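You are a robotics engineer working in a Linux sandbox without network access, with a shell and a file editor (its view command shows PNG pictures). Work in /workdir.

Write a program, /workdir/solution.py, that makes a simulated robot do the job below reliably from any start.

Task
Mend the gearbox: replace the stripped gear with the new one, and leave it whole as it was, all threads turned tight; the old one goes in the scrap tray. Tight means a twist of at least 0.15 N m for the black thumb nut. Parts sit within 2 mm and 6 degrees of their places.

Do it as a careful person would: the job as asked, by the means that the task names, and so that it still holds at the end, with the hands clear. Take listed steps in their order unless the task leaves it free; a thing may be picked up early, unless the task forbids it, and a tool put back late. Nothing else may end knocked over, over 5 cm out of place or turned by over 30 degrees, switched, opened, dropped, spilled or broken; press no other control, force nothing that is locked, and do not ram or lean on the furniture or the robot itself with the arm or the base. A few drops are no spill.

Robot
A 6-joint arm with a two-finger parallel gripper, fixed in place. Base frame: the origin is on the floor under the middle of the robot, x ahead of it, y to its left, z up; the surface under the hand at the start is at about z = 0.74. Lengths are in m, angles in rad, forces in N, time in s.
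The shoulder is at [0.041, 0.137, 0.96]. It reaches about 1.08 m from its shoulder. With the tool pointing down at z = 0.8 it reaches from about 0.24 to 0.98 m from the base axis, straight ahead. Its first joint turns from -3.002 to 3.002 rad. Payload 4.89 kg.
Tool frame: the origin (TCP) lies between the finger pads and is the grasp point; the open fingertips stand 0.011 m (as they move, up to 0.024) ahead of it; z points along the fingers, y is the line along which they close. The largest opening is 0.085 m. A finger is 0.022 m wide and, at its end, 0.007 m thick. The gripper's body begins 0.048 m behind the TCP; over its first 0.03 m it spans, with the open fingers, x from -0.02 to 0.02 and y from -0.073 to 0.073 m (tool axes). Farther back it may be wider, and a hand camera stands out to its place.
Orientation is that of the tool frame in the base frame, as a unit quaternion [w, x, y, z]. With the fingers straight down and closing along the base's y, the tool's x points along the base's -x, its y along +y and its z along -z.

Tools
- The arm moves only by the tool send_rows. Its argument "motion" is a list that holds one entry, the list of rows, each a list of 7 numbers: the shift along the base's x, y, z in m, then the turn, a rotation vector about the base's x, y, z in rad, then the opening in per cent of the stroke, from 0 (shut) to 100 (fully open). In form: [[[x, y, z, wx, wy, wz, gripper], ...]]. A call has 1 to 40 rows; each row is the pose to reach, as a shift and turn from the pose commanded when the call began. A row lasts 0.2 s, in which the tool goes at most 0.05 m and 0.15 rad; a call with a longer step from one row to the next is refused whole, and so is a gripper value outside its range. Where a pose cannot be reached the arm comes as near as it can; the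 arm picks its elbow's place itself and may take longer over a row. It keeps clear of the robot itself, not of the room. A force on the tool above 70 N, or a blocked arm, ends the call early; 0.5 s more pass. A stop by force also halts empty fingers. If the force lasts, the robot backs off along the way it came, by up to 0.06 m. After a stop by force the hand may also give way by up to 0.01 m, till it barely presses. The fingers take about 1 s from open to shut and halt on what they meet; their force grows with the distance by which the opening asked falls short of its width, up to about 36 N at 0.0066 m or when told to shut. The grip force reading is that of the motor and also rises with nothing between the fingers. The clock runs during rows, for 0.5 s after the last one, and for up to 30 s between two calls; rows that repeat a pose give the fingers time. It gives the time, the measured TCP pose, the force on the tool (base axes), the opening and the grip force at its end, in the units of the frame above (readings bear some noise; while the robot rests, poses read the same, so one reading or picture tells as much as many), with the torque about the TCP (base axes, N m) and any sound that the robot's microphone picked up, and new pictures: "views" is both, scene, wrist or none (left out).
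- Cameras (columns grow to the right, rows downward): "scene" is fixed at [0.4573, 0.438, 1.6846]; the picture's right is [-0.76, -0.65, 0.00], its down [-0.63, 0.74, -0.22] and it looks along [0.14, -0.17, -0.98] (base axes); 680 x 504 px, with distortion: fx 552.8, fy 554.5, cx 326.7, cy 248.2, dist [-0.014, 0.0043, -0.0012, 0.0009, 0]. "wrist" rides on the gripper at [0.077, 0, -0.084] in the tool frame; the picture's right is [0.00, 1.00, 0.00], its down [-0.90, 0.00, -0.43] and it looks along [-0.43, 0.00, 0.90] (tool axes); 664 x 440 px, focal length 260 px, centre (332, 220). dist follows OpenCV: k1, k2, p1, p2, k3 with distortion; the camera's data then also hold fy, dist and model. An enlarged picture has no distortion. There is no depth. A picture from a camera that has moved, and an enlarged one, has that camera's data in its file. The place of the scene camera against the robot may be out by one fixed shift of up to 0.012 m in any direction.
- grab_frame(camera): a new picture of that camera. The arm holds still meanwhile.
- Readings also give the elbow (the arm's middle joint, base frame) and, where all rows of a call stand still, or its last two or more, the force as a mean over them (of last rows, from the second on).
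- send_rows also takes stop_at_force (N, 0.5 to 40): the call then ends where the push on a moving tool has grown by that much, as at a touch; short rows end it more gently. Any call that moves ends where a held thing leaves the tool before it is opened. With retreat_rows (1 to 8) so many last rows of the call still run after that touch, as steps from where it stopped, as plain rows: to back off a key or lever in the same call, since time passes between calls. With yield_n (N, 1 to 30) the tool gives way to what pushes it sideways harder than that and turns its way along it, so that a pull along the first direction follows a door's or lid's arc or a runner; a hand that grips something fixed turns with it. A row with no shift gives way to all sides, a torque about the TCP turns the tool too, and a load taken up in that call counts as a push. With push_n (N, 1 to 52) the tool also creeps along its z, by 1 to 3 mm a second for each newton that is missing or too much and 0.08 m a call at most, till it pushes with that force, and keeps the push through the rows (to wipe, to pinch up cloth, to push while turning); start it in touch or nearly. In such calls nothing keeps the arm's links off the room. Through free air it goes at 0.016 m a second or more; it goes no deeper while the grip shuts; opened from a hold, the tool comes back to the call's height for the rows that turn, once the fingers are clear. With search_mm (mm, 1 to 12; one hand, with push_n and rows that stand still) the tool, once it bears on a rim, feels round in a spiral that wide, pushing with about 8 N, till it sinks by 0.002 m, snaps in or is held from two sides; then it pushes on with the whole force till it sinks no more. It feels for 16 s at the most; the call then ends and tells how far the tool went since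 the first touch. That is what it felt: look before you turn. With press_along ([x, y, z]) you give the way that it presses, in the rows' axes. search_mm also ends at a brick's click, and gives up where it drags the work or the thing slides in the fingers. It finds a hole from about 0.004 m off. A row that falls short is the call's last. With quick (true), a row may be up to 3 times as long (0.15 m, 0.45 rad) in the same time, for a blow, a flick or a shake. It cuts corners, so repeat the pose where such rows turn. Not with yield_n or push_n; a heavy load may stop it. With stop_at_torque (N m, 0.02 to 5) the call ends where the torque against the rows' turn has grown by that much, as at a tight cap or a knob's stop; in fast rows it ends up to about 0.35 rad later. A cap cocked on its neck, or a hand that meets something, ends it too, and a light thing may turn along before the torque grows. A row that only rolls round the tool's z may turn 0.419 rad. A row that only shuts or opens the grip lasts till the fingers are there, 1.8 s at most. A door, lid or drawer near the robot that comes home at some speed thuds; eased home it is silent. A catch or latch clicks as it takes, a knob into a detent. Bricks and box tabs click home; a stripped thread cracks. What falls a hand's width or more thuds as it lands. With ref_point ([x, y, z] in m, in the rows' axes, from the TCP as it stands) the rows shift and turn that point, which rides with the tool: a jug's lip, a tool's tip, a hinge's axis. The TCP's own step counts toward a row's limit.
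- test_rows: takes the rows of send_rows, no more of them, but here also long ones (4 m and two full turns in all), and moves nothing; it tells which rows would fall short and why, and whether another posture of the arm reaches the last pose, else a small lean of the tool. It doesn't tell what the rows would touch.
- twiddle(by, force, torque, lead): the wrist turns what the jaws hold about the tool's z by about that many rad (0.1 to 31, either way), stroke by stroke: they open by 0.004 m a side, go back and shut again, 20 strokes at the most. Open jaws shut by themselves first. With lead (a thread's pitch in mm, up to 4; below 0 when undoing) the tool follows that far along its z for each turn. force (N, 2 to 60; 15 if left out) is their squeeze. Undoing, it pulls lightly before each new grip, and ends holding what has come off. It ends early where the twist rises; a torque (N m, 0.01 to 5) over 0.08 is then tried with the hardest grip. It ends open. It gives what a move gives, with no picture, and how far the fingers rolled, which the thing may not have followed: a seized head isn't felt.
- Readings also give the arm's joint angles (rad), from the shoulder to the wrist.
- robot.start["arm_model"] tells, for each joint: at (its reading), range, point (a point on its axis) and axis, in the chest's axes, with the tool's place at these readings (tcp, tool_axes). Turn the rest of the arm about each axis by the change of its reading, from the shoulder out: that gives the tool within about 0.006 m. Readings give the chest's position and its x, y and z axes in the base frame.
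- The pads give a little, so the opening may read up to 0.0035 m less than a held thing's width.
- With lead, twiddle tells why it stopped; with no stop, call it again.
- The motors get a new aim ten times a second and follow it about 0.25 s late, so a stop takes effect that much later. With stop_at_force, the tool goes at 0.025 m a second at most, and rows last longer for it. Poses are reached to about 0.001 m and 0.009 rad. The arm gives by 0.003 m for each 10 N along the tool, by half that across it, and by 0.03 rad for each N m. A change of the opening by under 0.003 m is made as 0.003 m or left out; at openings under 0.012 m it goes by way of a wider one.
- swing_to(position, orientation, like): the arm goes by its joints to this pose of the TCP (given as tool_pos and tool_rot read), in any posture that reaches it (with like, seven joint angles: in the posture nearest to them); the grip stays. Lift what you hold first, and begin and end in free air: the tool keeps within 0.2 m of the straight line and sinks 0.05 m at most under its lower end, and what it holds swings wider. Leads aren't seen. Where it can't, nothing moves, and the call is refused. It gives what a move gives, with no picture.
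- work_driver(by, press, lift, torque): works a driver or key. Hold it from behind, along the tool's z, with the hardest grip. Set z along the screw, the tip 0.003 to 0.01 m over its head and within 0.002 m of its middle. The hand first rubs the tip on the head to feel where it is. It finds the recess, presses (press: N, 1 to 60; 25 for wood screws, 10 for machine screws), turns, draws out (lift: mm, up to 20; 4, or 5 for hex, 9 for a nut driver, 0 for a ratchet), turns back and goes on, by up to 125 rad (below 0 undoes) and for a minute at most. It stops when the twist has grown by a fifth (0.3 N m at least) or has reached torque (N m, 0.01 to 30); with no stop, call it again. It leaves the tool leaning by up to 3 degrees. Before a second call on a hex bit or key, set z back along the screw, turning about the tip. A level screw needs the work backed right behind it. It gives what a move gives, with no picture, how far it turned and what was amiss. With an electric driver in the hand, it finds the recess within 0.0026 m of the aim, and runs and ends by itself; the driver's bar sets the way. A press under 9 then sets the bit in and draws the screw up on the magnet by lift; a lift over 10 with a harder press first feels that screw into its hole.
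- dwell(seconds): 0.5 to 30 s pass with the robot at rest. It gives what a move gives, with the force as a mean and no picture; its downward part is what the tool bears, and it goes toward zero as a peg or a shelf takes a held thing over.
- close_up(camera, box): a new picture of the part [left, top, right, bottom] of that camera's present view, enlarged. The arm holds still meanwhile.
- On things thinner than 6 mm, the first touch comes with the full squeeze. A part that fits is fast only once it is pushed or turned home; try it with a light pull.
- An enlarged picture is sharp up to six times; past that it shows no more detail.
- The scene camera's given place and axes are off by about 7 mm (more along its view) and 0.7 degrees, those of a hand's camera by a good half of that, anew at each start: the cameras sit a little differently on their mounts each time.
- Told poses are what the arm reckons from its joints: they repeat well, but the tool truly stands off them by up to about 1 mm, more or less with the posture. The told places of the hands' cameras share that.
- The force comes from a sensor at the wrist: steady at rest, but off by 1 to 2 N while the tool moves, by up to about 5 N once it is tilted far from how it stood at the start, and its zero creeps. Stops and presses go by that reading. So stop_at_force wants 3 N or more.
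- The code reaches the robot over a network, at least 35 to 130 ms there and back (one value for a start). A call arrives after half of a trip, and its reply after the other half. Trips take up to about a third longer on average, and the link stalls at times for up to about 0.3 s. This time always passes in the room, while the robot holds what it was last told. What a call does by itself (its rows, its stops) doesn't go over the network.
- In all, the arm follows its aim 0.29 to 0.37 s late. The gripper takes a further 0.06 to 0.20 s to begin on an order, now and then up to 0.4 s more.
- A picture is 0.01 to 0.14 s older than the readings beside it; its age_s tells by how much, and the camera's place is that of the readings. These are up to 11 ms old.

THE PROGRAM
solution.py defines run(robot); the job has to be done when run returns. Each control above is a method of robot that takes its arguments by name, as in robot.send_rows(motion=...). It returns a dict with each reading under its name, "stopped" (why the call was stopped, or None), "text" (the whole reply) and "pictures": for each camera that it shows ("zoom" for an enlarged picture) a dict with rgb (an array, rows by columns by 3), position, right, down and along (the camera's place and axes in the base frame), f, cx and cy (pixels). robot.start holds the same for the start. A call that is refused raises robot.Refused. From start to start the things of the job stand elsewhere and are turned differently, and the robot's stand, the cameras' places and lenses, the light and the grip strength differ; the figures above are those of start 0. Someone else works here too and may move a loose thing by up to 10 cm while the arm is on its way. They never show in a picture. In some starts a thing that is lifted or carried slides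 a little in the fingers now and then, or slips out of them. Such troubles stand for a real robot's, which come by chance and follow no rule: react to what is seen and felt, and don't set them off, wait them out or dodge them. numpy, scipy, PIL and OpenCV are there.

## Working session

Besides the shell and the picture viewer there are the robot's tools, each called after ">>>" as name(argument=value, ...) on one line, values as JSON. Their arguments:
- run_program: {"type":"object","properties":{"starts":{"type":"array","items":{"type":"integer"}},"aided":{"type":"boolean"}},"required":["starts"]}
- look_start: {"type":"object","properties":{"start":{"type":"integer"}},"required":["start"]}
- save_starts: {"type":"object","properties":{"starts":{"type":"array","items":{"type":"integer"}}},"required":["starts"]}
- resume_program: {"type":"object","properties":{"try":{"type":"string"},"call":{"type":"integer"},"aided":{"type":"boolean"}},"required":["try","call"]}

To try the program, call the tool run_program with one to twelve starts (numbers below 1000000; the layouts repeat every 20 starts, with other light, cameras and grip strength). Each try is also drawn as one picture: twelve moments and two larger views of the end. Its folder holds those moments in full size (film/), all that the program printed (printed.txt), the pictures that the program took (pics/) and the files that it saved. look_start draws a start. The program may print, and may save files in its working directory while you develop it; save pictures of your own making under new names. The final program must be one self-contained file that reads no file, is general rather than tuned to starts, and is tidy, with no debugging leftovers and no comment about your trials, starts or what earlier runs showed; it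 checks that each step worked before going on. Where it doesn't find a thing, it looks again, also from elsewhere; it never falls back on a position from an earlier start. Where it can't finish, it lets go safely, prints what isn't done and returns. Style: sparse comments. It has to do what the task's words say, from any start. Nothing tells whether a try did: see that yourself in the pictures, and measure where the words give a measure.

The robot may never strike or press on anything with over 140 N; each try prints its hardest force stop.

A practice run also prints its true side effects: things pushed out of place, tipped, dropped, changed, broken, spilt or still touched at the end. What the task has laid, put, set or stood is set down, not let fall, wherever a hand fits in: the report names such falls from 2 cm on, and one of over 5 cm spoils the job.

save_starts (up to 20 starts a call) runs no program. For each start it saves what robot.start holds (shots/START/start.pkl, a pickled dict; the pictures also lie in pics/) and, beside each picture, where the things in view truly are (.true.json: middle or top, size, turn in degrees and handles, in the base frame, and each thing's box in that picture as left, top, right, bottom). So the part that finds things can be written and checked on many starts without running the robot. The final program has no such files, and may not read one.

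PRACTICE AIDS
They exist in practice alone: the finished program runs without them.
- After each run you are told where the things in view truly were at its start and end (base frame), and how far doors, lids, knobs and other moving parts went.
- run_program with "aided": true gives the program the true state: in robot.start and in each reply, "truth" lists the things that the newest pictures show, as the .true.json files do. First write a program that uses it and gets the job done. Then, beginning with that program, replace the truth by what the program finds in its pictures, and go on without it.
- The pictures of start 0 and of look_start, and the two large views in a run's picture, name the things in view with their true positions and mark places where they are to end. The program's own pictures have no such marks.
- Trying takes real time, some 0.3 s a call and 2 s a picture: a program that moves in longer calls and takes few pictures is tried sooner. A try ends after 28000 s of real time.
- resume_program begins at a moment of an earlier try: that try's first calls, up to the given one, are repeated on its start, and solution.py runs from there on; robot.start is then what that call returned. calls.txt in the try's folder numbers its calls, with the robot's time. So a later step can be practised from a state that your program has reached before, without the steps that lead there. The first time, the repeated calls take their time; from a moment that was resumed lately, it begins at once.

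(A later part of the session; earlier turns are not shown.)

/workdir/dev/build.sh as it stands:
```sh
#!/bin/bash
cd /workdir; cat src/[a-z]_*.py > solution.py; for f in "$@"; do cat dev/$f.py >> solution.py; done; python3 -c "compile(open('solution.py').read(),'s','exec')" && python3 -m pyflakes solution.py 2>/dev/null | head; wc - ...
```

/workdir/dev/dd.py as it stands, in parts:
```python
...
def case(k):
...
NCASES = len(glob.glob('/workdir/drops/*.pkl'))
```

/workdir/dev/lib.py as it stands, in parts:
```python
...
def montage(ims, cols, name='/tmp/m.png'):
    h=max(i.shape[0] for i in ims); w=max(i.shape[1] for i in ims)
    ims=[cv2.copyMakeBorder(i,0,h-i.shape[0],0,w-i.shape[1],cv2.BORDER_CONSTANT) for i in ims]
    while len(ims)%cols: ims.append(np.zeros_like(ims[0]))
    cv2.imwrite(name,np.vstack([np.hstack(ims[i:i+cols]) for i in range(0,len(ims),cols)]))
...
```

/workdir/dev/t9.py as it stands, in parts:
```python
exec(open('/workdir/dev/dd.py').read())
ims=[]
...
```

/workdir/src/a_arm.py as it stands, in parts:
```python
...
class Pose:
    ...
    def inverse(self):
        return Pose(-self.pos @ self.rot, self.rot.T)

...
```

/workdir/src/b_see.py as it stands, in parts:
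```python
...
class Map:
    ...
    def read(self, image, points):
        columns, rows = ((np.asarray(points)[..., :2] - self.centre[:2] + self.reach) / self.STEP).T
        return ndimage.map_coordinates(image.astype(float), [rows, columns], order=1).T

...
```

```bash
cd /workdir; cat src/e_job.py
```

```text
# ---------------------------------------------------------------- the job

TRAVEL = 0.135      # height of the TCP over the board at which it clears the gearbox with a part
ATTEMPTS = 6
TIGHT = 0.28
HAND = np.vstack([block((-0.025, 0.025), span(0.075, 0.015), (-0.045,)),
                  block(np.linspace(0.04, 0.11, 5), (-0.035, 0, 0.035), (-0.05,))])
CALIBRATION_VIEWS = [(-0.08, 0.055, -1), (0, 0.055, -1), (0.08, 0.055, -1), (0.02, 0, 0),
                     (-0.04, 0, 0), (0, -0.055, 1), (0.03, 0, 2)]


class Job:
    def __init__(self, robot):
        self.robot = robot
        self.arm = Arm(robot)
        self.eye = Eye(robot, self.arm)
        self.nuts = [nut('nut at the drum end', STUDS[0]), nut('nut at the motor end', STUDS[1])]
        self.bar = top_bar()
        self.old = gear('stripped gear', 'tan', 0)
        self.gears = [gear('new gear', 'white', 0, mounted=False),
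                      gear('blue gear', 'blue', 1), gear('red gear', 'red', 2)]
        self.board = self.frame = self.rests = self.tray = self.chart = self.held = None

    def steps(self):
        new, blue, red = self.gears
        return [('find the gearbox', self.find_gearbox),
                *[(f'take off the {p.name}', partial(self.take_off, p)) for p in (*self.nuts, self.bar, red, blue)],
                ('put the stripped gear in the scrap tray', self.scrap),
                *[(f'fit the {p.name}', partial(self.install, p)) for p in (new, blue, red, self.bar)],
                *[(f'screw on and tighten the {p.name}', partial(self.screw_on, p)) for p in self.nuts],
                ('check the work', self.check)]

    # ------------------------------------------------------------ finding things

    @property
    def travel(self):
        return self.board.pos[2] + TRAVEL

    def rise(self):
        if self.arm.aim.pos[2] < self.travel - 0.002:
            self.arm.reach(self.arm.aim.at(self.travel), step=0.012)

    def look(self, points=None):
        picture = self.eye.look(points)
        if self.held:
            picture.hide((self.arm.pose * self.held.grip)(self.held.hull))
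        return picture

    def overviews(self):
        """Pictures of the whole board, each from another place."""
        for along, quarters in ((0, -1), (0.1, -1), (-0.1, -1), (0, 0), (0, 2)):
            self.rise()
            tool = self.board * Pose.down([along, 0, 0.28], quarters * np.pi / 2)
            self.arm.reach(self.arm.eased(tool), None if self.held else STROKE, rest=1)
            yield self.look()

    def lay_out(self, picture, height):
        return Map(picture, self.board([0, 0, height]), 0.42)

    def find_board(self):
        for _ in range(3):
            scene = Picture(self.robot.grab_frame(camera='scene')['pictures']['scene'])
            chart = Map(scene, level(self.arm.pose.pos, BOARD_LEVEL), 0.9)
            points = chart.points[chart.board()]
            if len(points) * Map.STEP ** 2 > 0.15:
                middle, (length, width), angle = cv2.minAreaRect(points[:, :2].astype(np.float32))
                yaw = np.radians(angle + 90 * (width > length))
                across = heading(middle) - np.pi / 2
                self.board = Pose.flat([*middle, BOARD_LEVEL], across + wrap(yaw - across, np.pi))
                return
            self.arm.reach(Pose(self.arm.aim.pos * [0.8, 0.8, 1], self.arm.aim.rot))
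        raise Failed('the board is not in sight')

    def find_frame(self):
        for picture in self.overviews():
            for guess in self.lay_out(picture, FRAME.top).matches('off mat', [PLATE], span(np.pi / 2, 0.05), 0.6):
                guess = guess.raised(-FRAME.top)
                pose = best_pose(picture, FRAME.outlines(guess, picture), [guess.turned(a) for a in span(0.06, 0.02)],
                                 block(span(0.016, 0.002), span(0.016, 0.002), span(0.012, 0.006)), 0.002)
                pose, edges = fit(picture, FRAME, pose, [0.01, 0.01, 0.01, 0, 0, 0.05], (0.004, 0.002))
                if edges.support(pose) < 0.45:
                    continue
                if self.frame:
                    return Pose.flat(level(pose.pos, self.frame.pos[2]),
                                     self.frame.yaw + wrap(pose.yaw - self.frame.yaw, np.pi))
                chart = Map(picture, pose([0, 0, GEAR_SEATS[2] + DRUM_GEAR.top]), 0.1)
                drum = np.c_[ring(0.02, 24, SHAFTS[2]), np.zeros(24)]
                return max(pose, pose.turned(np.pi), key=lambda p: chart.read(chart.masks['red'], p(drum)).sum())
        raise Failed('the gearbox is not in sight')

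    def calibration_views(self, frame):
        views = []
        for x, y, quarters in CALIBRATION_VIEWS:
            tool = frame * Pose.down([x, y, TRAVEL + 0.012], quarters * np.pi / 2)
            self.arm.reach(self.arm.eased(tool), rest=2)
            picture = self.look(frame(block((-0.115, 0.115), (-0.05, 0.05), (FRAME.top,))))
            pose = best_pose(picture, GEARBOX.outlines(frame, picture), [frame.turned(a) for a in span(0.04, 0.02)],
                             block(span(0.024, 0.002), span(0.024, 0.002), span(0.006, 0.006)), 0.0018)
            pose, edges = fit(picture, GEARBOX, pose, [0.01] * 5 + [0.02], (0.003, 0.002, 0.001))
            if edges.support(pose) > 0.5:
                views.append(edges)
        return views

    def find_gearbox(self):
        """Also finds the camera's true place, and the board's height by a touch on the top bar."""
        self.find_board()
        for _ in range(3):
            frame = self.find_frame()
            views = self.calibration_views(frame)
            if len(views) < len(CALIBRATION_VIEWS) - 1:
                continue
            frame, views = self.eye.calibrate(views, frame)
            if min(view.support(frame) for view in views) < 0.5:
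                continue
            above = frame * Pose.down([-0.008, 0, TRAVEL + 0.012], 0)
            self.arm.reach(above, 0.0)
            touched = self.arm.go(above.raised(-0.07), step=0.002, stop_at_force=4)
            surface = self.arm.pose.pos[2] - tip_reach(0) - NUT_SEAT
            self.arm.reach(above, self.nuts[0].opening)
            if touched:
                self.board = self.board.at(surface)
                self.frame, _ = self.eye.calibrate(views, frame.at(surface))
                return
        raise Failed('the gearbox could not be measured')

    def survey(self, yaw=0.0):
        """Measures the loose frame anew, and how a held part sits in the fingers."""
        for _ in range(3):
            self.rise()
            view = self.frame.turned(yaw)
            self.arm.reach(view * Pose.down([0.012, 0, TRAVEL], 0), rest=2)
            if self.held:
                self.measure_grip()
            picture = self.look(view(block((-0.05, 0.115), (-0.055, 0.055), (FRAME.top,))))
            pose = best_pose(picture, FRAME.outlines(self.frame, picture),
                             [self.frame.turned(a) for a in span(0.06, 0.015)],
                             block(span(0.008, 0.001), span(0.008, 0.001), [0]), 0.001)
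            pose, edges = fit(picture, FRAME, pose, LYING, (0.002, 0.001))
            on_end = (np.abs(edges.misfit(pose)) < 0.4) & (edges.normals[:, 0] != 0)
            if edges.support(pose) > 0.6 and on_end.sum() >= 6:
                self.frame = pose
                return
            self.frame = self.find_frame()
        raise Failed('the frame could not be measured')

    def inspect(self, part, guess):
        """Looks closely whether the part is near this pose; if so, gives the picture."""
        self.rise()
        self.arm.reach(Pose.down(level(guess.pos, self.travel), self.grasp(part, guess).yaw), part.opening, rest=2)
        picture = self.look(np.vstack([guess(part.hull) + d for d in block((-0.02, 0.02), (-0.02, 0.02), [0])]))
        shifts = block(span(0.01, 0.001), span(0.01, 0.001), [0])
        pose, support = recognise(picture, part, guess, shifts, LYING)
        if support < 0.7:
            shifts = block(span(0.012, 0.0015), span(0.012, 0.0015), (0, 0.006, 0.012))
            leans = block(span(0.2, 0.2), span(0.2, 0.2), [0])
            leaning, better = recognise(picture, part, guess, shifts, LEANING, leans)
            if better > support + 0.1:
                pose, support = leaning, better
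        if support < 0.55:
            return None
        part.pose = pose
        return picture

    def guesses(self, part):
        if part.mounted:
            self.survey()
            yield self.frame * part.place
        if part.pose:
            yield part.pose
        others = [p.pose.pos for p in (*self.nuts, self.bar, self.old, *self.gears)
                  if p is not part and p.pose and not p.mounted]
        yaws = span(np.pi / 2, 0.03) if part is self.bar else (self.frame.yaw,)
        for picture in self.overviews():
            for match in self.lay_out(picture, part.shape.top).matches(part.colour, [part.patch], yaws):
                if all(gap(match.pos, other) > 0.015 for other in others):
                    yield match.at(self.board.pos[2])

    def locate(self, part):
        for guess in self.guesses(part):
            picture = self.inspect(part, guess)
            if picture:
                part.mounted = gap(part.pose.pos, self.frame(part.place.pos)) < 0.003
                if part.mounted:
                    part.phase = part.pose.yaw - self.frame.yaw
                return picture
        raise Failed(f'the {part.name} is not in sight')

    def seated(self, part):
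        self.survey()
        place = self.frame * part.place
        if not self.inspect(part, place):
            return False
        part.phase = part.pose.yaw - self.frame.yaw
        return (np.linalg.norm(part.pose.pos - place.pos) < 0.0015 and part.pose.tilt < 0.04
                and (part is not self.bar or abs(wrap(part.phase)) < 0.05))

    # ------------------------------------------------------------ handling

    def awkwardness(self, tool):
        """How near the hand would come to the gearbox and to what stands behind the board."""
        hand = self.frame.inverse()(tool(HAND))
        room = np.hypot(np.maximum(np.abs(hand[:, 0]) - STUDS[0], 0), hand[:, 1])
        crowding = np.where(hand[:, 2] < STUD_TIP + 0.011, 0.03 - room, 0).max()
        behind = self.board.inverse()(tool(HAND))[:, 1].max() - 0.17
        return (300 * max(crowding, 0) + 60 * max(behind, 0) + 20 * (abs(self.arm.wrist_for(tool)) > WRIST_RANGE)
                + 0.3 * abs(wrap(tool.yaw - self.frame.yaw)))

    def grasp(self, part, pose, picture=None):
        """The tool's pose for gripping a part that lies at this pose."""
        tools = [self.arm.leaned(pose * Pose.down([0, 0, part.lift], yaw), pose.pos) for yaw in part.grips]
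        costs = [self.awkwardness(tool) + 30 * abs(tool.rot[:, 1] @ pose.rot[:, 2]) for tool in tools]
        if picture and not part.mounted and part.shape is not COMPOUND_GEAR:
            chart = Map(picture, pose.pos, 0.06)
            reach = part.opening / 2 + np.array([0.001, 0.005, 0.009])
            fingers = block(span(0.012, 0.006), np.r_[reach, -reach], [0])
            costs = [c + 10 * chart.read(chart.masks['off mat'], t(fingers)).mean() for c, t in zip(costs, tools)]
        tool = tools[int(np.argmin(costs))]
        return tool.at(max(tool.pos[2], self.board.pos[2] + tip_reach(part.width) + 0.001))

    def pick(self, part):
        for _ in range(ATTEMPTS):
            picture = self.locate(part)
            tool = self.grasp(part, part.pose, picture)
            self.arm.reach(tool.at(self.travel))
            if not self.arm.go(tool, step=0.005, stop_at_force=8):
                self.arm.fingers(0)
                if abs(self.arm.width - part.width) < 0.003:
                    return self.lift(part)
                self.arm.fingers(part.opening)
        raise Failed(f'the {part.name} could not be gripped')

    def lift(self, part):
        part.grip = self.arm.pose.inverse() * part.pose
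        self.held, self.arm.load = part, self.arm.width
        above = self.arm.aim.at(self.travel)
        for _ in range(3):
            if not self.arm.go(above, step=0.005, stop_at_force=12):
                part.mounted = False
                return
        self.release()
        raise Failed(f'the {part.name} is stuck')

    def release(self):
        part, self.held = self.held, None
        part.pose = self.arm.pose * part.grip
        self.arm.fingers(part.opening)

    def measure_grip(self):
        part, tool = self.held, self.arm.pose
        guess = tool * part.grip
        picture = self.eye.look(np.vstack([guess(part.hull) + d for d in block((-0.01, 0.01), (-0.01, 0.01), [0])]))
        shifts = block(span(0.004, 0.001), [0], span(0.002, 0.002))
        pose, support = recognise(picture, part, guess, shifts, HELD, heading=tool.yaw)
        if support < 0.72:
            shifts = block(span(0.014, 0.001), [0], span(0.012, 0.002))
            leans = block([0], span(0.35, 0.05), [0])
            slid = recognise(picture, part, guess, shifts, HELD, leans, tool.yaw)
            pose, support = max((pose, support), slid, key=lambda result: result[1])
        if support < 0.55:
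            raise Askew('sits askew in the fingers')
        part.grip = tool.inverse() * pose

    def lower(self, tool, slow):
        """Goes down till it touches, gently from the height slow on, and gives the height that is left."""
        self.arm.reach(tool.at(self.travel))
        if not self.arm.go(tool.raised(slow), step=0.005, stop_at_force=7):
            self.arm.go(tool.raised(-0.006), step=0.002, stop_at_force=4)
        return self.arm.pose.pos[2] - tool.pos[2]

    def set_down(self, pose, leeway):
        """Sets the held part down at this pose, unless it meets something at another height."""
        def tool_for(yaw):
            tool = self.arm.leaned(pose.turned(yaw) * part.grip.inverse(), pose.pos)
            return tool.raised(part.radius * np.sin((tool * part.grip).tilt))

        part = self.held
        yaw = min((0.0,) if part is self.bar else span(np.pi, 0.2), key=lambda a: self.awkwardness(tool_for(a)))
        self.arm.reach(tool_for(yaw).at(self.travel), rest=1)
        with suppress(Askew):
            self.measure_grip()
        if abs(self.lower(tool_for((self.arm.pose * part.grip).yaw - pose.yaw), 0.012)) > leeway:
            self.rise()
            return False
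        self.release()
        part.pose = Pose.flat(level(part.pose.pos, pose.pos[2]), part.pose.yaw)
        self.rise()
        return True

    def free_spots(self, part):
        """Clear places on the mat near the gearbox, best first."""
        chart, side = self.chart, np.sign(part.place.pos[0] - 0.02)
        free = chart.masks['mat'] & (np.abs(self.rests.inverse()(chart.points)[..., :2]) > [0.105, 0.03]).any(-1)
        room = ndimage.distance_transform_edt(free) * Map.STEP
        wanted = self.frame([0.15 * side, -0.11, 0] if part.shape is NUT else [0.05 * side, 0.108, 0])
        stretch = np.maximum(np.linalg.norm((chart.points - self.arm.shoulder)[..., :2], axis=-1) - 0.82, 0)
        cost = np.linalg.norm(chart.points - wanted, axis=-1) + 3 * stretch + 9 * (room < part.radius + 0.022)
        while cost.min() < 0.6:
            spot = chart.points[np.unravel_index(np.argmin(cost), cost.shape)]
            yield Pose.flat(level(spot, self.board.pos[2]), self.frame.yaw)
            cost[np.linalg.norm(chart.points - spot, axis=-1) < 0.06] = 9

    def park(self, part):
        if part is self.bar:
            yaw = self.rests.yaw + np.pi * round(wrap((self.arm.pose * part.grip).yaw - self.rests.yaw) / np.pi)
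            spots = [Pose.flat(self.rests.pos, yaw)] * 2
        else:
            spots = islice(self.free_spots(part), 4)
        if not any(self.set_down(spot, 0.005) for spot in spots):
            raise Failed(f'there is no room to set the {part.name} down')

    def look_round(self):
        for picture in self.overviews():
            self.chart = self.lay_out(picture, 0.004)
            if not self.rests:
                found = self.lay_out(picture, REST_TOP).matches('off mat', RESTS, span(np.pi / 2, 0.03))
                self.rests = found[0] if found else None
            if self.rests:
                return
        raise Failed('the rests for the top bar are not in sight')

    def move(self, part, take, put):
        """Takes a part and puts it somewhere, taking it up again if it slips."""
        for _ in range(ATTEMPTS):
            try:
                take(part)
                return put(part)
            except Askew as trouble:
                print(f'The {part.name} {trouble}.')
                self.park(part)
            except Slipped as trouble:
                print(f'The {part.name} {trouble}.')
                self.held = None
                under = self.arm.pose * part.grip
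                part.mounted = gap(under.pos, self.frame(part.place.pos)) < 0.01
                part.pose = Pose.flat(level(under.pos, self.board.pos[2]), under.yaw)
            take = self.pick
        raise Failed(f'the {part.name} keeps slipping')

    # ------------------------------------------------------------ taking apart

    def take_off(self, part):
        self.look_round()
        self.move(part, self.unscrew if part.shape is NUT else self.pick, self.park)

    def find_tray(self):
        def near_views():
            if self.tray:
                tool = min((Pose.down(self.tray([0, 0, TRAVEL]), yaw) for yaw in span(np.pi, 0.2)),
                           key=lambda t: self.awkwardness(t.raised(-0.1)))
                self.arm.reach(Pose(tool([-0.06, 0, 0]), tool.rot), rest=1)
                yield self.look()

        for picture in chain(near_views(), self.overviews()):
            found = self.lay_out(picture, 0.8 * TRAY_RIM).matches('orange', [TRAY], span(np.pi / 2, 0.1), 0.75)
            if found:
                self.tray = found[0].at(self.board.pos[2])
                return
        raise Failed('the scrap tray is not in sight')

    def put_in_tray(self, part):
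        for _ in range(3):
            self.find_tray()
            if self.set_down(self.tray.raised(TRAY_FLOOR), 0.008):
                return
        raise Failed(f'the {part.name} does not go into the tray')

    def in_tray(self):
        chart = Map(self.locate(self.old), self.old.pose.pos, 0.05)
        return chart.read(chart.masks['orange'], self.old.pose.pos[:2] + ring(0.034)).mean() > 0.6

    def scrap(self):
        for _ in range(3):
            self.tray = None
            self.find_tray()
            self.move(self.old, self.pick, self.put_in_tray)
            if self.in_tray():
                return
        raise Failed('the stripped gear does not stay in the tray')

    # ------------------------------------------------------------ putting together

    def meshing_phase(self, part):
        """The turn at which a gear's teeth fall between those of the pinion that drives it."""
        stage = self.gears.index(part)
        if stage == 0:
            return self.old.phase
        return -wrap(self.gears[stage - 1].phase, PINION_PITCH) * DISC_PITCH / PINION_PITCH

    def seat(self, part):
        """Puts the held part over its shaft or studs and lets go once it is home."""
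        home = THREAD_LENGTH if part.shape is NUT else 0.0
        tip = part.tip - part.place.pos[2] - home
        reverse = part is self.bar and part.grip.rot[0, 0] < 0
        for third in (0, 0, 1, -1, 0, 1, -1):
            self.survey(np.pi * reverse)
            phase = 0.0 if part is self.bar else (self.arm.pose * part.grip).yaw - self.frame.yaw
            if part in self.gears:
                phase += wrap(self.meshing_phase(part) + third * DISC_PITCH / 3 - phase, DISC_PITCH)
            tool = (self.frame * part.place).raised(home).turned(phase) * part.grip.inverse()
            height = self.lower(tool, tip + 0.004)
            if abs(height - tip) < 0.003:
                self.arm.stay(3, push_n=6, search_mm=3)
            elif 0.0015 < height < tip:
                self.arm.stay(5, push_n=8)
            if abs(self.arm.pose.pos[2] - tool.pos[2]) < 0.0022:
                self.release()
                part.mounted = True
                return
        raise Failed(f'the {part.name} does not go home')

    def install(self, part):
        for _ in range(3):
            self.move(part, self.pick, self.seat)
            if self.seated(part):
                return
        raise Failed(f'the {part.name} does not sit right')

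    # ------------------------------------------------------------ the nuts

    def regrip(self, part, point, way):
        """Grips a nut with the wrist wound back for a whole stroke; way is 1 to undo and -1 to do up."""
        arm = self.arm
        if arm.opening < part.opening:
            arm.fingers(part.opening)
        tool = arm.wound(point, way * WRIST_RANGE)
        if arm.aim.pos[2] > point[2] + 0.01:
            arm.reach(tool.at(self.travel), wrist=way * WRIST_RANGE)
            arm.go(tool, step=0.005, stop_at_force=8)
        else:
            arm.go(tool, wrist=way * WRIST_RANGE)
        idle = arm.twist
        arm.fingers(0)
        if abs(arm.width - part.width) > 0.003:
            raise Failed(f'the {part.name} could not be gripped')
        return idle

    def stroke(self, way, **options):
        """Turns the gripped nut along its thread and gives the turns made, and whether it came to a stop."""
        start = self.arm.wrist
        angle = start + way * WRIST_RANGE
        rows = [(UP * share * angle * THREAD_PITCH / (2 * np.pi), UP * share * angle, 0.0)
                for share in np.linspace(0, 1, 15)[1:]]
        stopped = self.arm.send(rows, quick=True, **options)
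        return abs(self.arm.wrist - start) / (2 * np.pi), stopped

    def comes_off(self):
        start = self.arm.aim
        before = self.arm.pose.pos[2]
        self.arm.send([(UP * height, np.zeros(3), 0.0) for height in (0.001, 0.002, 0.003, 0.003, 0.003)])
        if self.arm.pose.pos[2] - before > 0.002:
            return True
        self.arm.go(start)
        return False

    def unscrew(self, part):
        self.locate(part)
        turns = 0.0
        for _ in range(14):
            foot = self.frame(part.place.pos) + UP * min(turns * THREAD_PITCH, THREAD_LENGTH)
            self.regrip(part, foot + UP * part.lift, 1)
            turns += self.stroke(1)[0]
            if turns * THREAD_PITCH > THREAD_LENGTH and self.comes_off():
                part.pose = Pose.flat(self.arm.pose.pos - UP * part.lift, self.arm.pose.yaw)
                return self.lift(part)
        raise Failed(f'the {part.name} does not come off')

    def tighten(self, idle):
        """Turns on in small steps and gives the greatest twist felt."""
        twist = 0.0
        for _ in range(24):
            self.arm.send([(np.zeros(3), -0.045 * UP, 0.0)] * 2)
            twist = max(twist, self.arm.twist - idle)
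            if twist > TIGHT:
                break
        return twist

    def screw_down(self, part):
        turns, stopped = 0.0, False
        for _ in range(16):
            foot = self.frame(part.place.pos) + UP * max(THREAD_LENGTH - turns * THREAD_PITCH - 0.0005, 0)
            idle = self.regrip(part, foot + UP * part.lift, -1)
            if stopped and (twist := self.tighten(idle)) > 0.85 * TIGHT:
                self.arm.fingers(part.opening)
                print(f'The {part.name} is tight at {twist:.2f} N m after {turns:.1f} turns.')
                return
            made, stopped = self.stroke(-1, stop_at_torque=0.08)
            turns += made
        raise Failed(f'the {part.name} does not come tight')

    def screw_on(self, part):
        self.move(part, self.pick, self.seat)
        self.survey()
        self.screw_down(part)
        if not self.seated(part):
            raise Failed(f'the {part.name} is not down on the bar')

    def check(self):
        if not self.in_tray():
            self.scrap()
        for part in (self.bar, *self.nuts):
            if not self.seated(part):
                raise Failed(f'the {part.name} is out of place')

    def withdraw(self):
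        """Sets down what is still in the hand and takes the hand away."""
        with suppress(Failed, self.robot.Refused):
            if self.held:
                self.rise()
                self.park(self.held)
        with suppress(Failed, self.robot.Refused):
            if self.held:
                self.arm.go(self.arm.aim.at(self.board.pos[2]), step=0.002, stop_at_force=4)
                self.release()
            self.arm.fingers(max(self.arm.opening, self.nuts[0].opening))
            if self.board:
                next(self.overviews())


def run(robot):
    job = Job(robot)
    steps = job.steps()
    try:
        while steps:
            steps[0][1]()
            steps.pop(0)
        print('The gearbox is mended.')
    except (Failed, robot.Refused) as trouble:
        print(f'Stopped: {trouble}. Not done: {"; ".join(name for name, _ in steps)}.')
    job.withdraw()
```

```bash
cd /workdir; dev/build.sh; cp solution.py /workdir/dev/fallback1.txt; cat dev/hook.py; cat dev/dd.py; cat dev/drop.py; cat dev/lib.py
```

```text
1180 solution.py


import pickle, traceback
_log = open('log.txt', 'w', buffering=1)
_rec = []
_state = {'n': 0, 't': 0, 'truth': None, 'job': None}
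def L(*a): print(f"[{_state['n']} {_state['t']:.0f}s]", *a, file=_log)
def six(p): return np.r_[p.pos * 1e3, Rotation.from_matrix(p.rot).as_rotvec() * 1e3].round(1).tolist()
class Proxy:
    def __init__(s, r): s.r = r; s.start = r.start; s.Refused = r.Refused
    def __getattr__(s, name):
        def call(**kw):
            o = getattr(s.r, name)(**kw)
            _state['n'] += 1; _state['t'] = o.get('t', _state['t'])
            _rec.append((name, kw, {k: ({c: {a: b for a, b in p.items() if a != 'rgb'} for c, p in v.items()} if k == 'pictures' else v) for k, v in o.items()}))
            if o.get('truth'): _state['truth'] = o['truth']
            if name == 'send_rows':
                m = kw['motion'][0]
                extra = [l for l in o['text'].split('\n') if not l.startswith(('t:', 'tool_', 'contact', 'mean f', 'wrist_t', 'grip_', 'joint', 'elbow', 'chest', 'stopped'))]
                L('  rows', len(m), np.round(np.array(m[-1][:3]) * 1e3, 1).tolist(), round(m[-1][5], 2), round(m[-1][6]), {k: v for k, v in kw.items() if k != 'motion'}, '->', o['tool_pos'], o['contact_force'], o['wrist_torque'][2], o['grip_width'], o['joint angles'][-1], (o['stopped'] or '')[:110], extra or '')
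            else: L('  ' + name, kw)
            return o
        return call
def _truth(part, pose):
    key = {'top bar': 'top bar', 'red gear': 'red drum'}.get(part.name, 'nut' if 'nut' in part.name else part.name)
    c = pose([0, 0, {'top bar': 0.0025}.get(part.name, 0.007 if 'nut' in part.name else 0.008)])
    ts = [t for t in _state['truth'] or [] if key in t['name'] and 'centre' in t]
    if not ts: return ''
    t = min(ts, key=lambda t: np.linalg.norm(c - t['centre']))
    return f"TRUTH {t['centre']} yaw {t['yaw']} tilt {t.get('tilt')} err {((c - t['centre']) * 1e3).round(1).tolist()}"
_recognise = recognise
def recognise(picture, part, guess, shifts, slack, *a, **k):
    pose, sup = _recognise(picture, part, guess, shifts, slack, *a, **k)
    L('RECOG', part.name, 'held' if slack is HELD else 'lying' if slack is LYING else 'leaning', round(sup, 2), 'moved', six(guess.inverse() * pose), 'tilt', round(pose.tilt * 1e3), 'yaw', round(np.degrees(pose.yaw), 1), _truth(part, pose))
    return pose, sup
def _wrap(cls, name, after=None):
    f = getattr(cls, name)
    def g(self, *a, **k):
        if not after: L('>>', name, *[x.name for x in a if isinstance(x, Part)])
        r = f(self, *a, **k)
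        if after: L(name.upper(), after(self, r, *a))
        return r
    setattr(cls, name, g)
for _n in 'find_gearbox find_frame take_off pick lift park seat scrap install unscrew screw_down check withdraw find_tray'.split(): _wrap(Job, _n)
_wrap(Job, 'survey', lambda s, r, *a: (s.frame.pos[:2] * 1e3).round(2).tolist() + [round(s.frame.yaw * 1e3, 1)])
_wrap(Job, 'lower', lambda s, r, *a: f'height {r * 1e3:.1f} off {((s.arm.pose.pos - a[0].pos)[:2] * 1e3).round(1)} yaw {wrap(s.arm.pose.yaw - a[0].yaw) * 1e3:.0f}')
_wrap(Job, 'seated', lambda s, r, *a: (a[0].name, bool(r), six((s.frame * a[0].place).inverse() * a[0].pose)))
_wrap(Job, 'measure_grip', lambda s, r, *a: six(Pose.down([0, 0, 0], 0) * s.held.grip))
_wrap(Job, 'tighten', lambda s, r, *a: r)
_wrap(Eye, 'calibrate', lambda s, r, *a: (six(s.correction), six(r[0]), [round(e.support(r[0]), 2) for e in r[1]]))
_run = run
def run(robot):
    try: _run(Proxy(robot))
    except Exception: traceback.print_exc(file=_log); print(traceback.format_exc()[-500:])
    finally: pickle.dump(_rec, open('rec.pkl', 'wb'))
exec(open('/workdir/dev/lib.py').read())
import os
def build():
    os.makedirs('/workdir/drops', exist_ok=True)
    k = len(glob.glob('/workdir/drops/*.pkl'))
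    for f in sorted(glob.glob('/workdir/runs/*/drops.pkl')):
        for d in pickle.load(open(f, 'rb')):
            d['run'] = f.split('/')[-2]
            pickle.dump(d, open(f'/workdir/drops/{k:03d}.pkl', 'wb')); k += 1
        os.remove(f)
def case(k):
    d = pickle.load(open(f'/workdir/drops/{k:03d}.pkl', 'rb'))
    pics = []
    for p in d['pics']:
        q = Picture.__new__(Picture); q.rgb = p['rgb'].astype(np.float32); q.camera = q.told = Pose(p['pos'], p['rot']); q.f = p['f']; q.centre = p['centre']
        pics.append(q)
    d['pics'] = pics; d['frame'] = Pose(*d['frame']); d['board'] = Pose(*d['board'])
    n = d['name']
    d['part'] = nut(n, 0) if 'nut' in n else top_bar() if 'bar' in n else gear(n, {'new': 'white', 'stripped': 'tan'}.get(n.split()[0], n.split()[0]), 2 if 'red' in n else 0)
    return d
NCASES = len(glob.glob('/workdir/drops/*.pkl'))

_rng = np.random.default_rng()
_data = []
def _key(part): return {'red gear': 'red drum'}.get(part.name, 'nut' if 'nut' in part.name else part.name)
def _drop(self, part, take, lo, hi):
    try:
        self.look_round()
        before = [t['centre'] for t in _state['truth'] if _key(part) in t['name'] and t['centre'][2] < 0.8] if 'nut' in part.name else []
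        take(part)
    except Failed as e:
        L('SKIP', part.name, e); self.held = None; self.arm.fingers(0.085); self.rise(); return
    arm = self.arm
    dest = self.rests.pos if part is self.bar else self.frame(part.place.pos) if part is self.gears[0] else next(self.free_spots(part)).pos
    shift = level(dest, arm.aim.pos[2]) - arm.aim.pos
    n = int(_rng.integers(4, 12)); n = max(n, int(np.linalg.norm(shift) / 0.04) + 1)
    share = _rng.uniform(lo, hi)
    k = max(0, int(round(share * n)) - 1)
    arm.load = 0; self.held = None
    arm.send([(shift * (i + 1) / n, np.zeros(3), 0 if i < k else part.width + 0.012) for i in range(n)])
    self.robot.dwell(seconds=1.5)
    part.mounted = False
    found = None
    for pic in self.overviews():
        ts = [t for t in _state['truth'] if _key(part) in t['name'] and 'centre' in t]
        if 'nut' in part.name:
            other = [self.frame(p.place.pos) + [0, 0, 0.007] for p in self.nuts if p.mounted] + before
            ts = [t for t in ts if all(np.linalg.norm(np.array(t['centre']) - o) > 0.004 for o in other)]
        if ts: found = ts[0]; break
    if not found: L('DROP', part.name, 'lost'); return
    c = np.array(found['centre'])
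    part.pose = Pose.flat(c)
    L('DROP', part.name, round(share, 2), 'at', (self.frame.inverse()(c) * 1e3).round().tolist(), 'tilt', found['tilt'], 'yaw', found['yaw'], found['size'])
    pics = [pic]
    r = part.radius + 0.03
    for q in range(4):
        try:
            arm.reach(arm.eased(Pose.down(level(c, self.travel + 0.02), self.frame.yaw + q * np.pi / 2)), STROKE, rest=2)
            pics.append(self.look(c + block((-r, r), (-r, r), (-0.01, 0.01))))
        except Failed: pass
    _data.append(dict(name=part.name, truth=found, all=_state['truth'], frame=(self.frame.pos, self.frame.rot), board=(self.board.pos, self.board.rot),
                      pics=[dict(rgb=p.rgb.astype(np.float16), pos=p.camera.pos, rot=p.camera.rot, f=p.f, centre=p.centre) for p in pics]))
    pickle.dump(_data, open('drops.pkl', 'wb'))
def _steps(self):
    new, blue, red = self.gears
    s = [('find', self.find_gearbox)]
    s += [('d', partial(_drop, self, p, self.unscrew, 0.05, 0.6)) for p in self.nuts]
    s += [('d', partial(_drop, self, self.bar, self.pick, 0.1, 0.8))]
    s += [('d', partial(_drop, self, p, self.pick, 0.05, 0.7)) for p in (red, blue, self.old)]
    s += [('d', partial(_drop, self, new, self.pick, 0.4, 1))]
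    return s
Job.steps = _steps
import pickle, glob, json, sys, os, time
DEBUG = False
for f in sorted(glob.glob('/workdir/src/[a-z]_*.py')):
    exec(compile(open(f).read(), f, 'exec'))
def overlay(pic, items, k=1):
    im = cv2.resize(np.nan_to_num(pic.rgb, nan=128)[..., ::-1].clip(0,255).astype(np.uint8), None, fx=k, fy=k, interpolation=cv2.INTER_CUBIC)
    for shape, pose in items:
        for o in shape.outlines(pose, pic):
            for u, v in pic.project(pose(o.points)):
                if abs(u) < 1e4 and abs(v) < 1e4: cv2.circle(im, (int(((u + .5) * k - .5) * 8), int(((v + .5) * k - .5) * 8)), 8, (0, 255, 255), -1, cv2.LINE_AA, 3)
    return im
def montage(ims, cols, name='/tmp/m.png'):
    h=max(i.shape[0] for i in ims); w=max(i.shape[1] for i in ims)
    ims=[cv2.copyMakeBorder(i,0,h-i.shape[0],0,w-i.shape[1],cv2.BORDER_CONSTANT) for i in ims]
    while len(ims)%cols: ims.append(np.zeros_like(ims[0]))
    cv2.imwrite(name,np.vstack([np.hstack(ims[i:i+cols]) for i in range(0,len(ims),cols)]))
def six(p): return np.r_[p.pos * 1e3, Rotation.from_matrix(p.rot).as_rotvec() * 1e3].round(1)
np.set_printoptions(suppress=True, precision=2, linewidth=170)
```

>>> run_program(starts=[45,52,54,57])

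```text
start 45: the program ran to its end; ended at 719 s after 391 calls; force stops 0; side effects: none; picture: runs/017_start45/film.png
truly, at the start (base frame, m): new gear middle [0.657, 0.083, 0.757], turned -90.0 degrees; blue gear middle [0.617, 0.34, 0.806], turned -90.0 degrees; red drum gear middle [0.617, 0.304, 0.813], turned -90.0 degrees; top bar middle [0.617, 0.35, 0.824], turned -90.0 degrees; black thumb nut middle [0.617, 0.44, 0.834], turned -90.0 degrees; black thumb nut middle [0.617, 0.26, 0.834], turned -90.0 degrees; stripped gear middle [0.618, 0.377, 0.799], turned -90.0 degrees; scrap top [0.598, 0.526, 0.753], turned -7.0 degrees; scrap tray middle [0.598, 0.526, 0.759], turned -7.0 degrees; motor pinion middle [0.617, 0.413, 0.794], turned to -0.0 degrees (shut 0.0, open 360.0)
truly, at the end (base frame, m): new gear middle [0.618, 0.377, 0.799], turned -90.0 degrees; blue gear middle [0.618, 0.341, 0.806], turned -90.0 degrees; red drum gear middle [0.618, 0.304, 0.813], turned -90.0 degrees; top bar middle [0.618, 0.35, 0.824], turned -90.0 degrees; black thumb nut middle [0.618, 0.44, 0.834], turned -135.0 degrees; black thumb nut middle [0.617, 0.26, 0.834], turned -119.0 degrees; stripped gear middle [0.598, 0.529, 0.761], turned -29.0 degrees; scrap top [0.598, 0.526, 0.753], turned -7.0 degrees; gearbox frame middle [0.617, 0.35, 0.793], turned -90.0 degrees; gearbox project board middle [0.632, 0.35, 0.75], turned -90.0 degrees; gearbox leaflet middle [0.9, 0.35, 0.873], turned -90.0 degrees; scrap tray middle [0.598, 0.526, 0.759], turned -7.0 degrees
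truly, parts that move: motor pinion turns from 0 (shut) to 360 (open) degrees: -0 at the start, -0 to -0 on the way, -0 at the end
The nut at the drum end is tight at 0.32 N m after 6.0 turns.
The nut at the motor end is tight at 0.30 N m after 6.0 turns.
Stopped: the nut at the motor end is not down on the bar. Not done: screw on and tighten the nut at the motor end; check the work.

start 52: the program ran to its end; ended at 710 s after 407 calls; force stops 0; side effects: none; picture: runs/017_start52/film.png
truly, at the start (base frame, m): new gear middle [0.587, 0.08, 0.757], turned 91.0 degrees; blue gear middle [0.617, 0.29, 0.806], turned -90.0 degrees; red drum gear middle [0.617, 0.253, 0.813], turned -90.0 degrees; top bar middle [0.617, 0.3, 0.824], turned -90.0 degrees; black thumb nut middle [0.617, 0.39, 0.834], turned -90.0 degrees; black thumb nut middle [0.617, 0.21, 0.834], turned -90.0 degrees; stripped gear middle [0.618, 0.326, 0.799], turned -90.0 degrees; scrap top [0.642, 0.545, 0.753], turned -90.0 degrees
truly, at the end (base frame, m): new gear middle [0.616, 0.325, 0.799], turned 90.0 degrees; blue gear middle [0.616, 0.289, 0.806], turned -90.0 degrees; red drum gear middle [0.616, 0.252, 0.813], turned -76.0 degrees; top bar middle [0.617, 0.298, 0.824], turned -90.0 degrees; black thumb nut middle [0.616, 0.388, 0.834], turned -124.0 degrees; black thumb nut middle [0.616, 0.208, 0.834], turned -116.0 degrees; stripped gear middle [0.643, 0.546, 0.761], turned -92.0 degrees; scrap top [0.642, 0.545, 0.753], turned -90.0 degrees; motor pinion middle [0.616, 0.361, 0.794], turned to -0.0 degrees (shut 0.0, open 360.0); gearbox frame middle [0.616, 0.298, 0.793], turned -90.0 degrees; gearbox project board middle [0.632, 0.3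, 0.75], turned -90.0 degrees; gearbox leaflet middle [0.907, 0.298, 0.873], turned -91.0 degrees; scrap tray middle [0.642, 0.545, 0.759], turned -90.0 degrees
truly, parts that move: motor pinion turns from 0 (shut) to 360 (open) degrees: -0 at the start, -0 to -0 on the way, -0 at the end
The nut at the drum end is tight at 0.31 N m after 6.0 turns.
The nut at the motor end is tight at 0.31 N m after 6.0 turns.
The gearbox is mended.

start 54: the program ran to its end; ended at 723 s after 407 calls; force stops 0; side effects: none; picture: runs/017_start54/film.png
truly, at the start (base frame, m): new gear middle [0.595, 0.166, 0.757], turned 12.0 degrees; blue gear middle [0.617, 0.34, 0.806], turned -90.0 degrees; red drum gear middle [0.617, 0.303, 0.813], turned -90.0 degrees; top bar middle [0.617, 0.35, 0.824], turned -90.0 degrees; black thumb nut middle [0.617, 0.44, 0.834], turned -90.0 degrees; black thumb nut middle [0.617, 0.26, 0.834], turned -90.0 degrees; stripped gear middle [0.618, 0.376, 0.799], turned -90.0 degrees; scrap top [0.642, 0.595, 0.753], turned -90.0 degrees; motor pinion middle [0.617, 0.413, 0.794], turned to -0.0 degrees (shut 0.0, open 360.0); gearbox frame middle [0.617, 0.35, 0.793], turned -90.0 degrees; gearbox project board middle [0.632, 0.35, 0.75], turned -90.0 degrees; scrap tray middle [0.642, 0.595, 0.759], turned -90.0 degrees
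truly, at the end (base frame, m): new gear middle [0.618, 0.377, 0.799], turned 20.0 degrees; blue gear middle [0.618, 0.34, 0.806], turned -91.0 degrees; red drum gear middle [0.618, 0.304, 0.813], turned -90.0 degrees; top bar middle [0.617, 0.35, 0.824], turned -90.0 degrees; black thumb nut middle [0.617, 0.44, 0.834], turned -134.0 degrees; black thumb nut middle [0.617, 0.26, 0.834], turned -123.0 degrees; stripped gear middle [0.643, 0.595, 0.761], turned -92.0 degrees; scrap top [0.642, 0.595, 0.753], turned -90.0 degrees; motor pinion middle [0.617, 0.413, 0.794], turned to -0.0 degrees (shut 0.0, open 360.0); gearbox frame middle [0.617, 0.35, 0.793], turned -90.0 degrees; gearbox project board middle [0.632, 0.35, 0.75], turned -90.0 degrees; gearbox leaflet middle [0.9, 0.35, 0.873], turned -90.0 degrees; scrap tray middle [0.642, 0.595, 0.759], turned -90.0 degrees
truly, parts that move: motor pinion turns from 0 (shut) to 360 (open) degrees: -0 at the start, -0 to -0 on the way, -0 at the end
The nut at the drum end is tight at 0.34 N m after 6.0 turns.
The nut at the motor end is tight at 0.29 N m after 6.0 turns.
The gearbox is mended.

start 57: the program ran to its end; ended at 713 s after 405 calls; force stops 0; side effects: none; picture: runs/017_start57/film.png
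truly, at the start (base frame, m): new gear middle [0.578, 0.172, 0.757], turned 69.0 degrees; blue gear middle [0.617, 0.39, 0.806], turned -90.0 degrees; red drum gear middle [0.617, 0.353, 0.813], turned -90.0 degrees; top bar middle [0.617, 0.4, 0.824], turned -90.0 degrees; black thumb nut middle [0.617, 0.49, 0.834], turned -90.0 degrees; black thumb nut middle [0.617, 0.31, 0.834], turned -90.0 degrees; stripped gear middle [0.618, 0.426, 0.799], turned -90.0 degrees; scrap top [0.614, 0.586, 0.753], turned -17.0 degrees
truly, at the end (base frame, m): new gear middle [0.617, 0.427, 0.799], turned 49.0 degrees; blue gear middle [0.618, 0.39, 0.806], turned -88.0 degrees; red drum gear middle [0.617, 0.354, 0.813], turned -160.0 degrees; top bar middle [0.618, 0.4, 0.824], turned -90.0 degrees; black thumb nut middle [0.617, 0.49, 0.834], turned -134.0 degrees; black thumb nut middle [0.618, 0.31, 0.834], turned -122.0 degrees; stripped gear middle [0.616, 0.586, 0.761], turned -132.0 degrees; scrap top [0.614, 0.586, 0.753], turned -17.0 degrees; motor pinion middle [0.617, 0.463, 0.794], turned to 0.0 degrees (shut 0.0, open 360.0); gearbox frame middle [0.617, 0.4, 0.793], turned -90.0 degrees; gearbox project board middle [0.632, 0.4, 0.75], turned -90.0 degrees; gearbox leaflet middle [0.903, 0.405, 0.873], turned -90.0 degrees; scrap tray middle [0.614, 0.586, 0.759], turned -17.0 degrees
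truly, parts that move: motor pinion turns from 0 (shut) to 360 (open) degrees: -0 at the start, -0 to -0 on the way, 0 at the end
The red gear slipped out of the fingers.
The nut at the drum end is tight at 0.32 N m after 6.0 turns.
The nut at the motor end is tight at 0.30 N m after 6.0 turns.
The gearbox is mended.
```

```bash
cd /workdir; ls runs/017_start45/pics | tail -12; cat dev/t5.py; tail -25 runs/017_start45/calls.txt | cut -c1-200
```

```text
374_zoom.json
374_zoom.png
375_zoom.json
375_zoom.png
383_zoom.json
383_zoom.png
434_zoom.json
434_zoom.png
437_zoom.json
437_zoom.png
440_zoom.json
440_zoom.png
exec(open('/workdir/dev/lib.py').read())
import re
def load(run, n):
    rec = pickle.load(open(f'runs/{run}/rec.pkl','rb'))
    return rec
def pic_of(run, n, rec, mount, corr):
    name, kw, o = rec[n-1]
    d = dict(o['pictures']['zoom'])
    d['rgb'] = cv2.imread(sorted(glob.glob(f'runs/{run}/pics/*_zoom.png'), key=lambda f: int(f.split('/')[-1].split('_')[0]))[sum(r[0] == 'close_up' for r in rec[:n-1])])[..., ::-1]
    class R: pass
    r = R(); r.start = {'arm_model': {'point': [[0.06, 0, 0]]}, **[x[2] for x in rec[:n] if 'tool_rot' in x[2]][-1]}
    arm = Arm(r)
    e = Eye.__new__(Eye); e.arm = arm
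    p = Picture(d)
    p.told.pos = arm.pose.pos - p.told.rot @ mount.inverse().pos
    p.camera = p.told * corr
    e.hide_hand(p)
    return p, arm
def setup(run):
    rec = pickle.load(open(f'runs/{run}/rec.pkl','rb'))
    log = open(f'runs/{run}/log.txt').read()
    c = np.array(eval(re.findall(r'CALIBRATE \((\[.*?\])', log)[-1])) / 1e3
    corr = Pose(c[:3], turn(c[3:]))
    j = json.load(open(f'runs/{run}/pics/000_wrist.json'))
    s = pickle.load(open(f"shots/{int(run.split('start')[1]) % 20}/start.pkl", 'rb'))
    class R: pass
    r = R(); r.start = s
    mount = Arm(r).pose.inverse() * Picture(s['pictures']['wrist']).told
    return rec, log, mount, corr
if __name__ == '__main__':
    ims = []
    for run, n in (('013_start0', 58), ('013_start0', 271), ('013_start3', 260), ('013_start9', 101)):
        rec, log, mount, corr = setup(run)
        p, arm = pic_of(run, n, rec, mount, corr)
        part = nut('n', 0)
        guess = arm.pose * Pose.down([0,0,0.0265],0).inverse()
        pose, s = recognise(p, part, guess, block(span(0.004, 0.001), [0], span(0.002, 0.002)), HELD, heading=arm.pose.yaw)
        print(six(guess.inverse()*pose), s)
        ims.append(overlay(p, [(NUT, guess)]))
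    montage(ims, 2)
367 692.7 s send_rows
368 694.0 s send_rows
369 695.1 s send_rows
370 696.2 s send_rows
371 697.4 s send_rows
372 698.5 s send_rows
373 699.6 s send_rows
374 700.7 s send_rows
375 701.8 s send_rows
376 702.9 s send_rows
377 704.0 s send_rows
378 705.2 s send_rows
379 706.3 s send_rows
380 707.4 s send_rows
381 708.5 s send_rows
382 709.6 s send_rows
383 710.9 s send_rows
384 712.3 s send_rows
385 714.0 s send_rows
386 714.1 s close_up
387 715.9 s send_rows
388 716.0 s close_up
389 717.0 s send_rows
390 718.9 s send_rows
391 719.0 s close_up
```

```bash
cd /workdir; python3 -c "
import cv2,numpy as np
a=[cv2.imread(f'runs/017_start45/pics/{n}_zoom.png') for n in (375,437)]
cv2.imwrite('/tmp/m.png',np.hstack(a))"; cat runs/017_start45/pics/437_zoom.json; dev/build.sh hook
```

```text
{"position": [0.6162, 0.361, 0.968], "right": [-1.0, 0.0071, -0.004], "down": [0.0047, 0.8999, 0.4359], "along": [0.0066, 0.4359, -0.8999], "f": 1041.7, "cx": 328.0, "cy": 156.0, "age_s": 0.036}1235 solution.py
```

View /tmp/m.png

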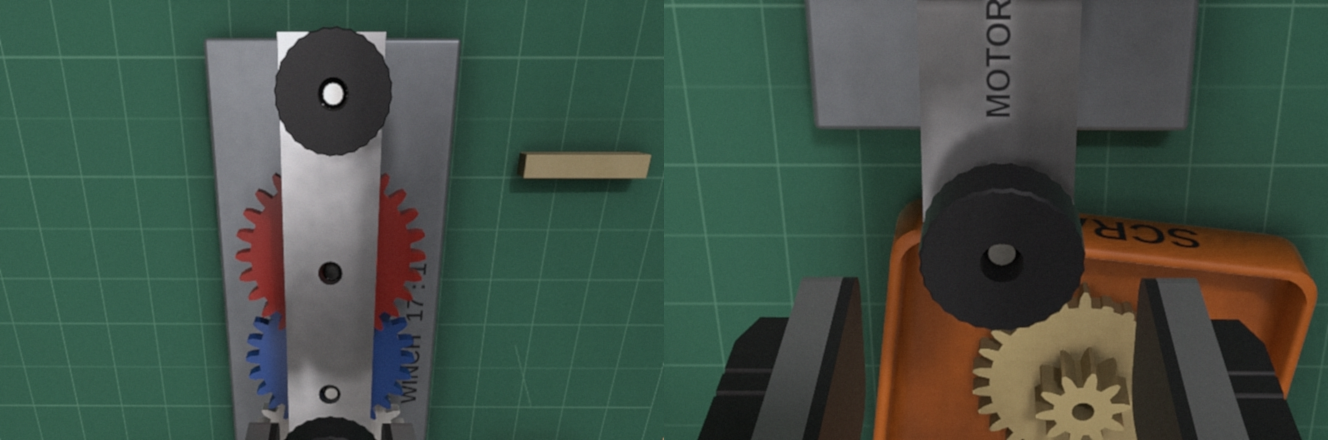

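```bash
cd /workdir; cat > /tmp/v.py <<'E'
exec(open('/workdir/dev/dd.py').read())
ims=[]
for k in range(NCASES):
    d=case(k); t=d['truth']
    print(k, d['name'][:10], (d['frame'].inverse()(t['centre'])*1e3).round().astype(int).tolist(), t['tilt'], len(d['pics']), end=' | ')
    p=d['pics'][1]
    im=cv2.resize(np.nan_to_num(p.rgb,nan=128)[...,::-1].clip(0,255).astype(np.uint8),(199,132),interpolation=cv2.INTER_AREA)
    cv2.putText(im,str(k),(2,14),0,0.5,(0,255,255),1); ims.append(im)
montage(ims,8)
print(t)
E
python3 /tmp/v.py
```

```text
0 nut at the [40, -127, 7] 0 5 | 1 nut at the [-159, -36, 7] 180 5 | 2 new gear [171, 46, 8] 178 5 | 3 nut at the [133, -67, 11] 48 5 | 4 nut at the [-187, -17, 12] 0 5 | 5 top bar [0, -47, 12] 48 5 | 6 red gear [24, 79, 9] 180 5 | 7 blue gear [-61, 151, 9] 180 5 | 8 stripped g [-82, 35, 21] 180 5 | 9 new gear [42, -99, 14] 12 5 | 10 nut at the [127, 0, 11] 161 5 | 11 nut at the [-142, -31, 7] 180 5 | 12 top bar [-6, -75, 13] 1 5 | 13 red gear [48, 53, 16] 19 5 | 14 blue gear [-21, 61, 15] 16 5 | 15 stripped g [-63, 88, 13] 10 5 | 16 new gear [25, -2, 39] 94 5 | 17 nut at the [23, -64, 7] 0 5 | 18 nut at the [-73, -60, 12] 90 5 | 19 top bar [-15, -66, 14] 166 5 | 20 red gear [52, 70, 14] 13 5 | 21 blue gear [-19, 61, 15] 15 5 | 22 stripped g [-63, 69, 15] 16 5 | 23 new gear [151, -68, 8] 180 5 | 24 nut at the [118, -50, 7] 0 5 | 25 nut at the [-128, -45, 7] 0 5 | 26 top bar [-9, -110, 9] 3 5 | 27 red gear [51, 67, 14] 14 5 | 28 blue gear [-24, 54, 17] 19 5 | 29 stripped g [57, 127, 8] 180 5 | 30 new gear [139, 9, 8] 0 5 | 31 nut at the [195, -28, 10] 48 5 | 32 nut at the [-203, -69, 10] 48 5 | 33 top bar [0, -58, 7] 157 5 | 34 red gear [44, 39, 20] 0 5 | 35 blue gear [8, 3, 80] 22 5 | 36 new gear [-5, -1, 85] 0 5 | 37 nut at the [118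, -54, 7] 0 5 | 38 nut at the [-132, -46, 7] 180 5 | 39 top bar [4, -56, 2] 180 5 | 40 red gear [-60, 125, 8] 180 5 | 41 blue gear [9, 60, 15] 16 5 | 42 new gear [166, -2, 8] 180 5 | 43 nut at the [102, -179, 3] 90 5 | 44 nut at the [-90, 0, 91] 0 5 | 45 top bar [-25, -56, 2] 180 5 | 46 red gear [65, 132, 8] 0 5 | 47 blue gear [-65, 97, 8] 180 5 | 48 stripped g [-12, 139, 8] 0 5 | 49 new gear [-23, -118, 8] 0 5 | {'name': 'new gear', 'centre': [0.499, 0.423, 0.757], 'size': [0.055, 0.055, 0.016], 'yaw': 55.0, 'tilt': 0, 'foot_top_z': [0.749, 0.765]}
```

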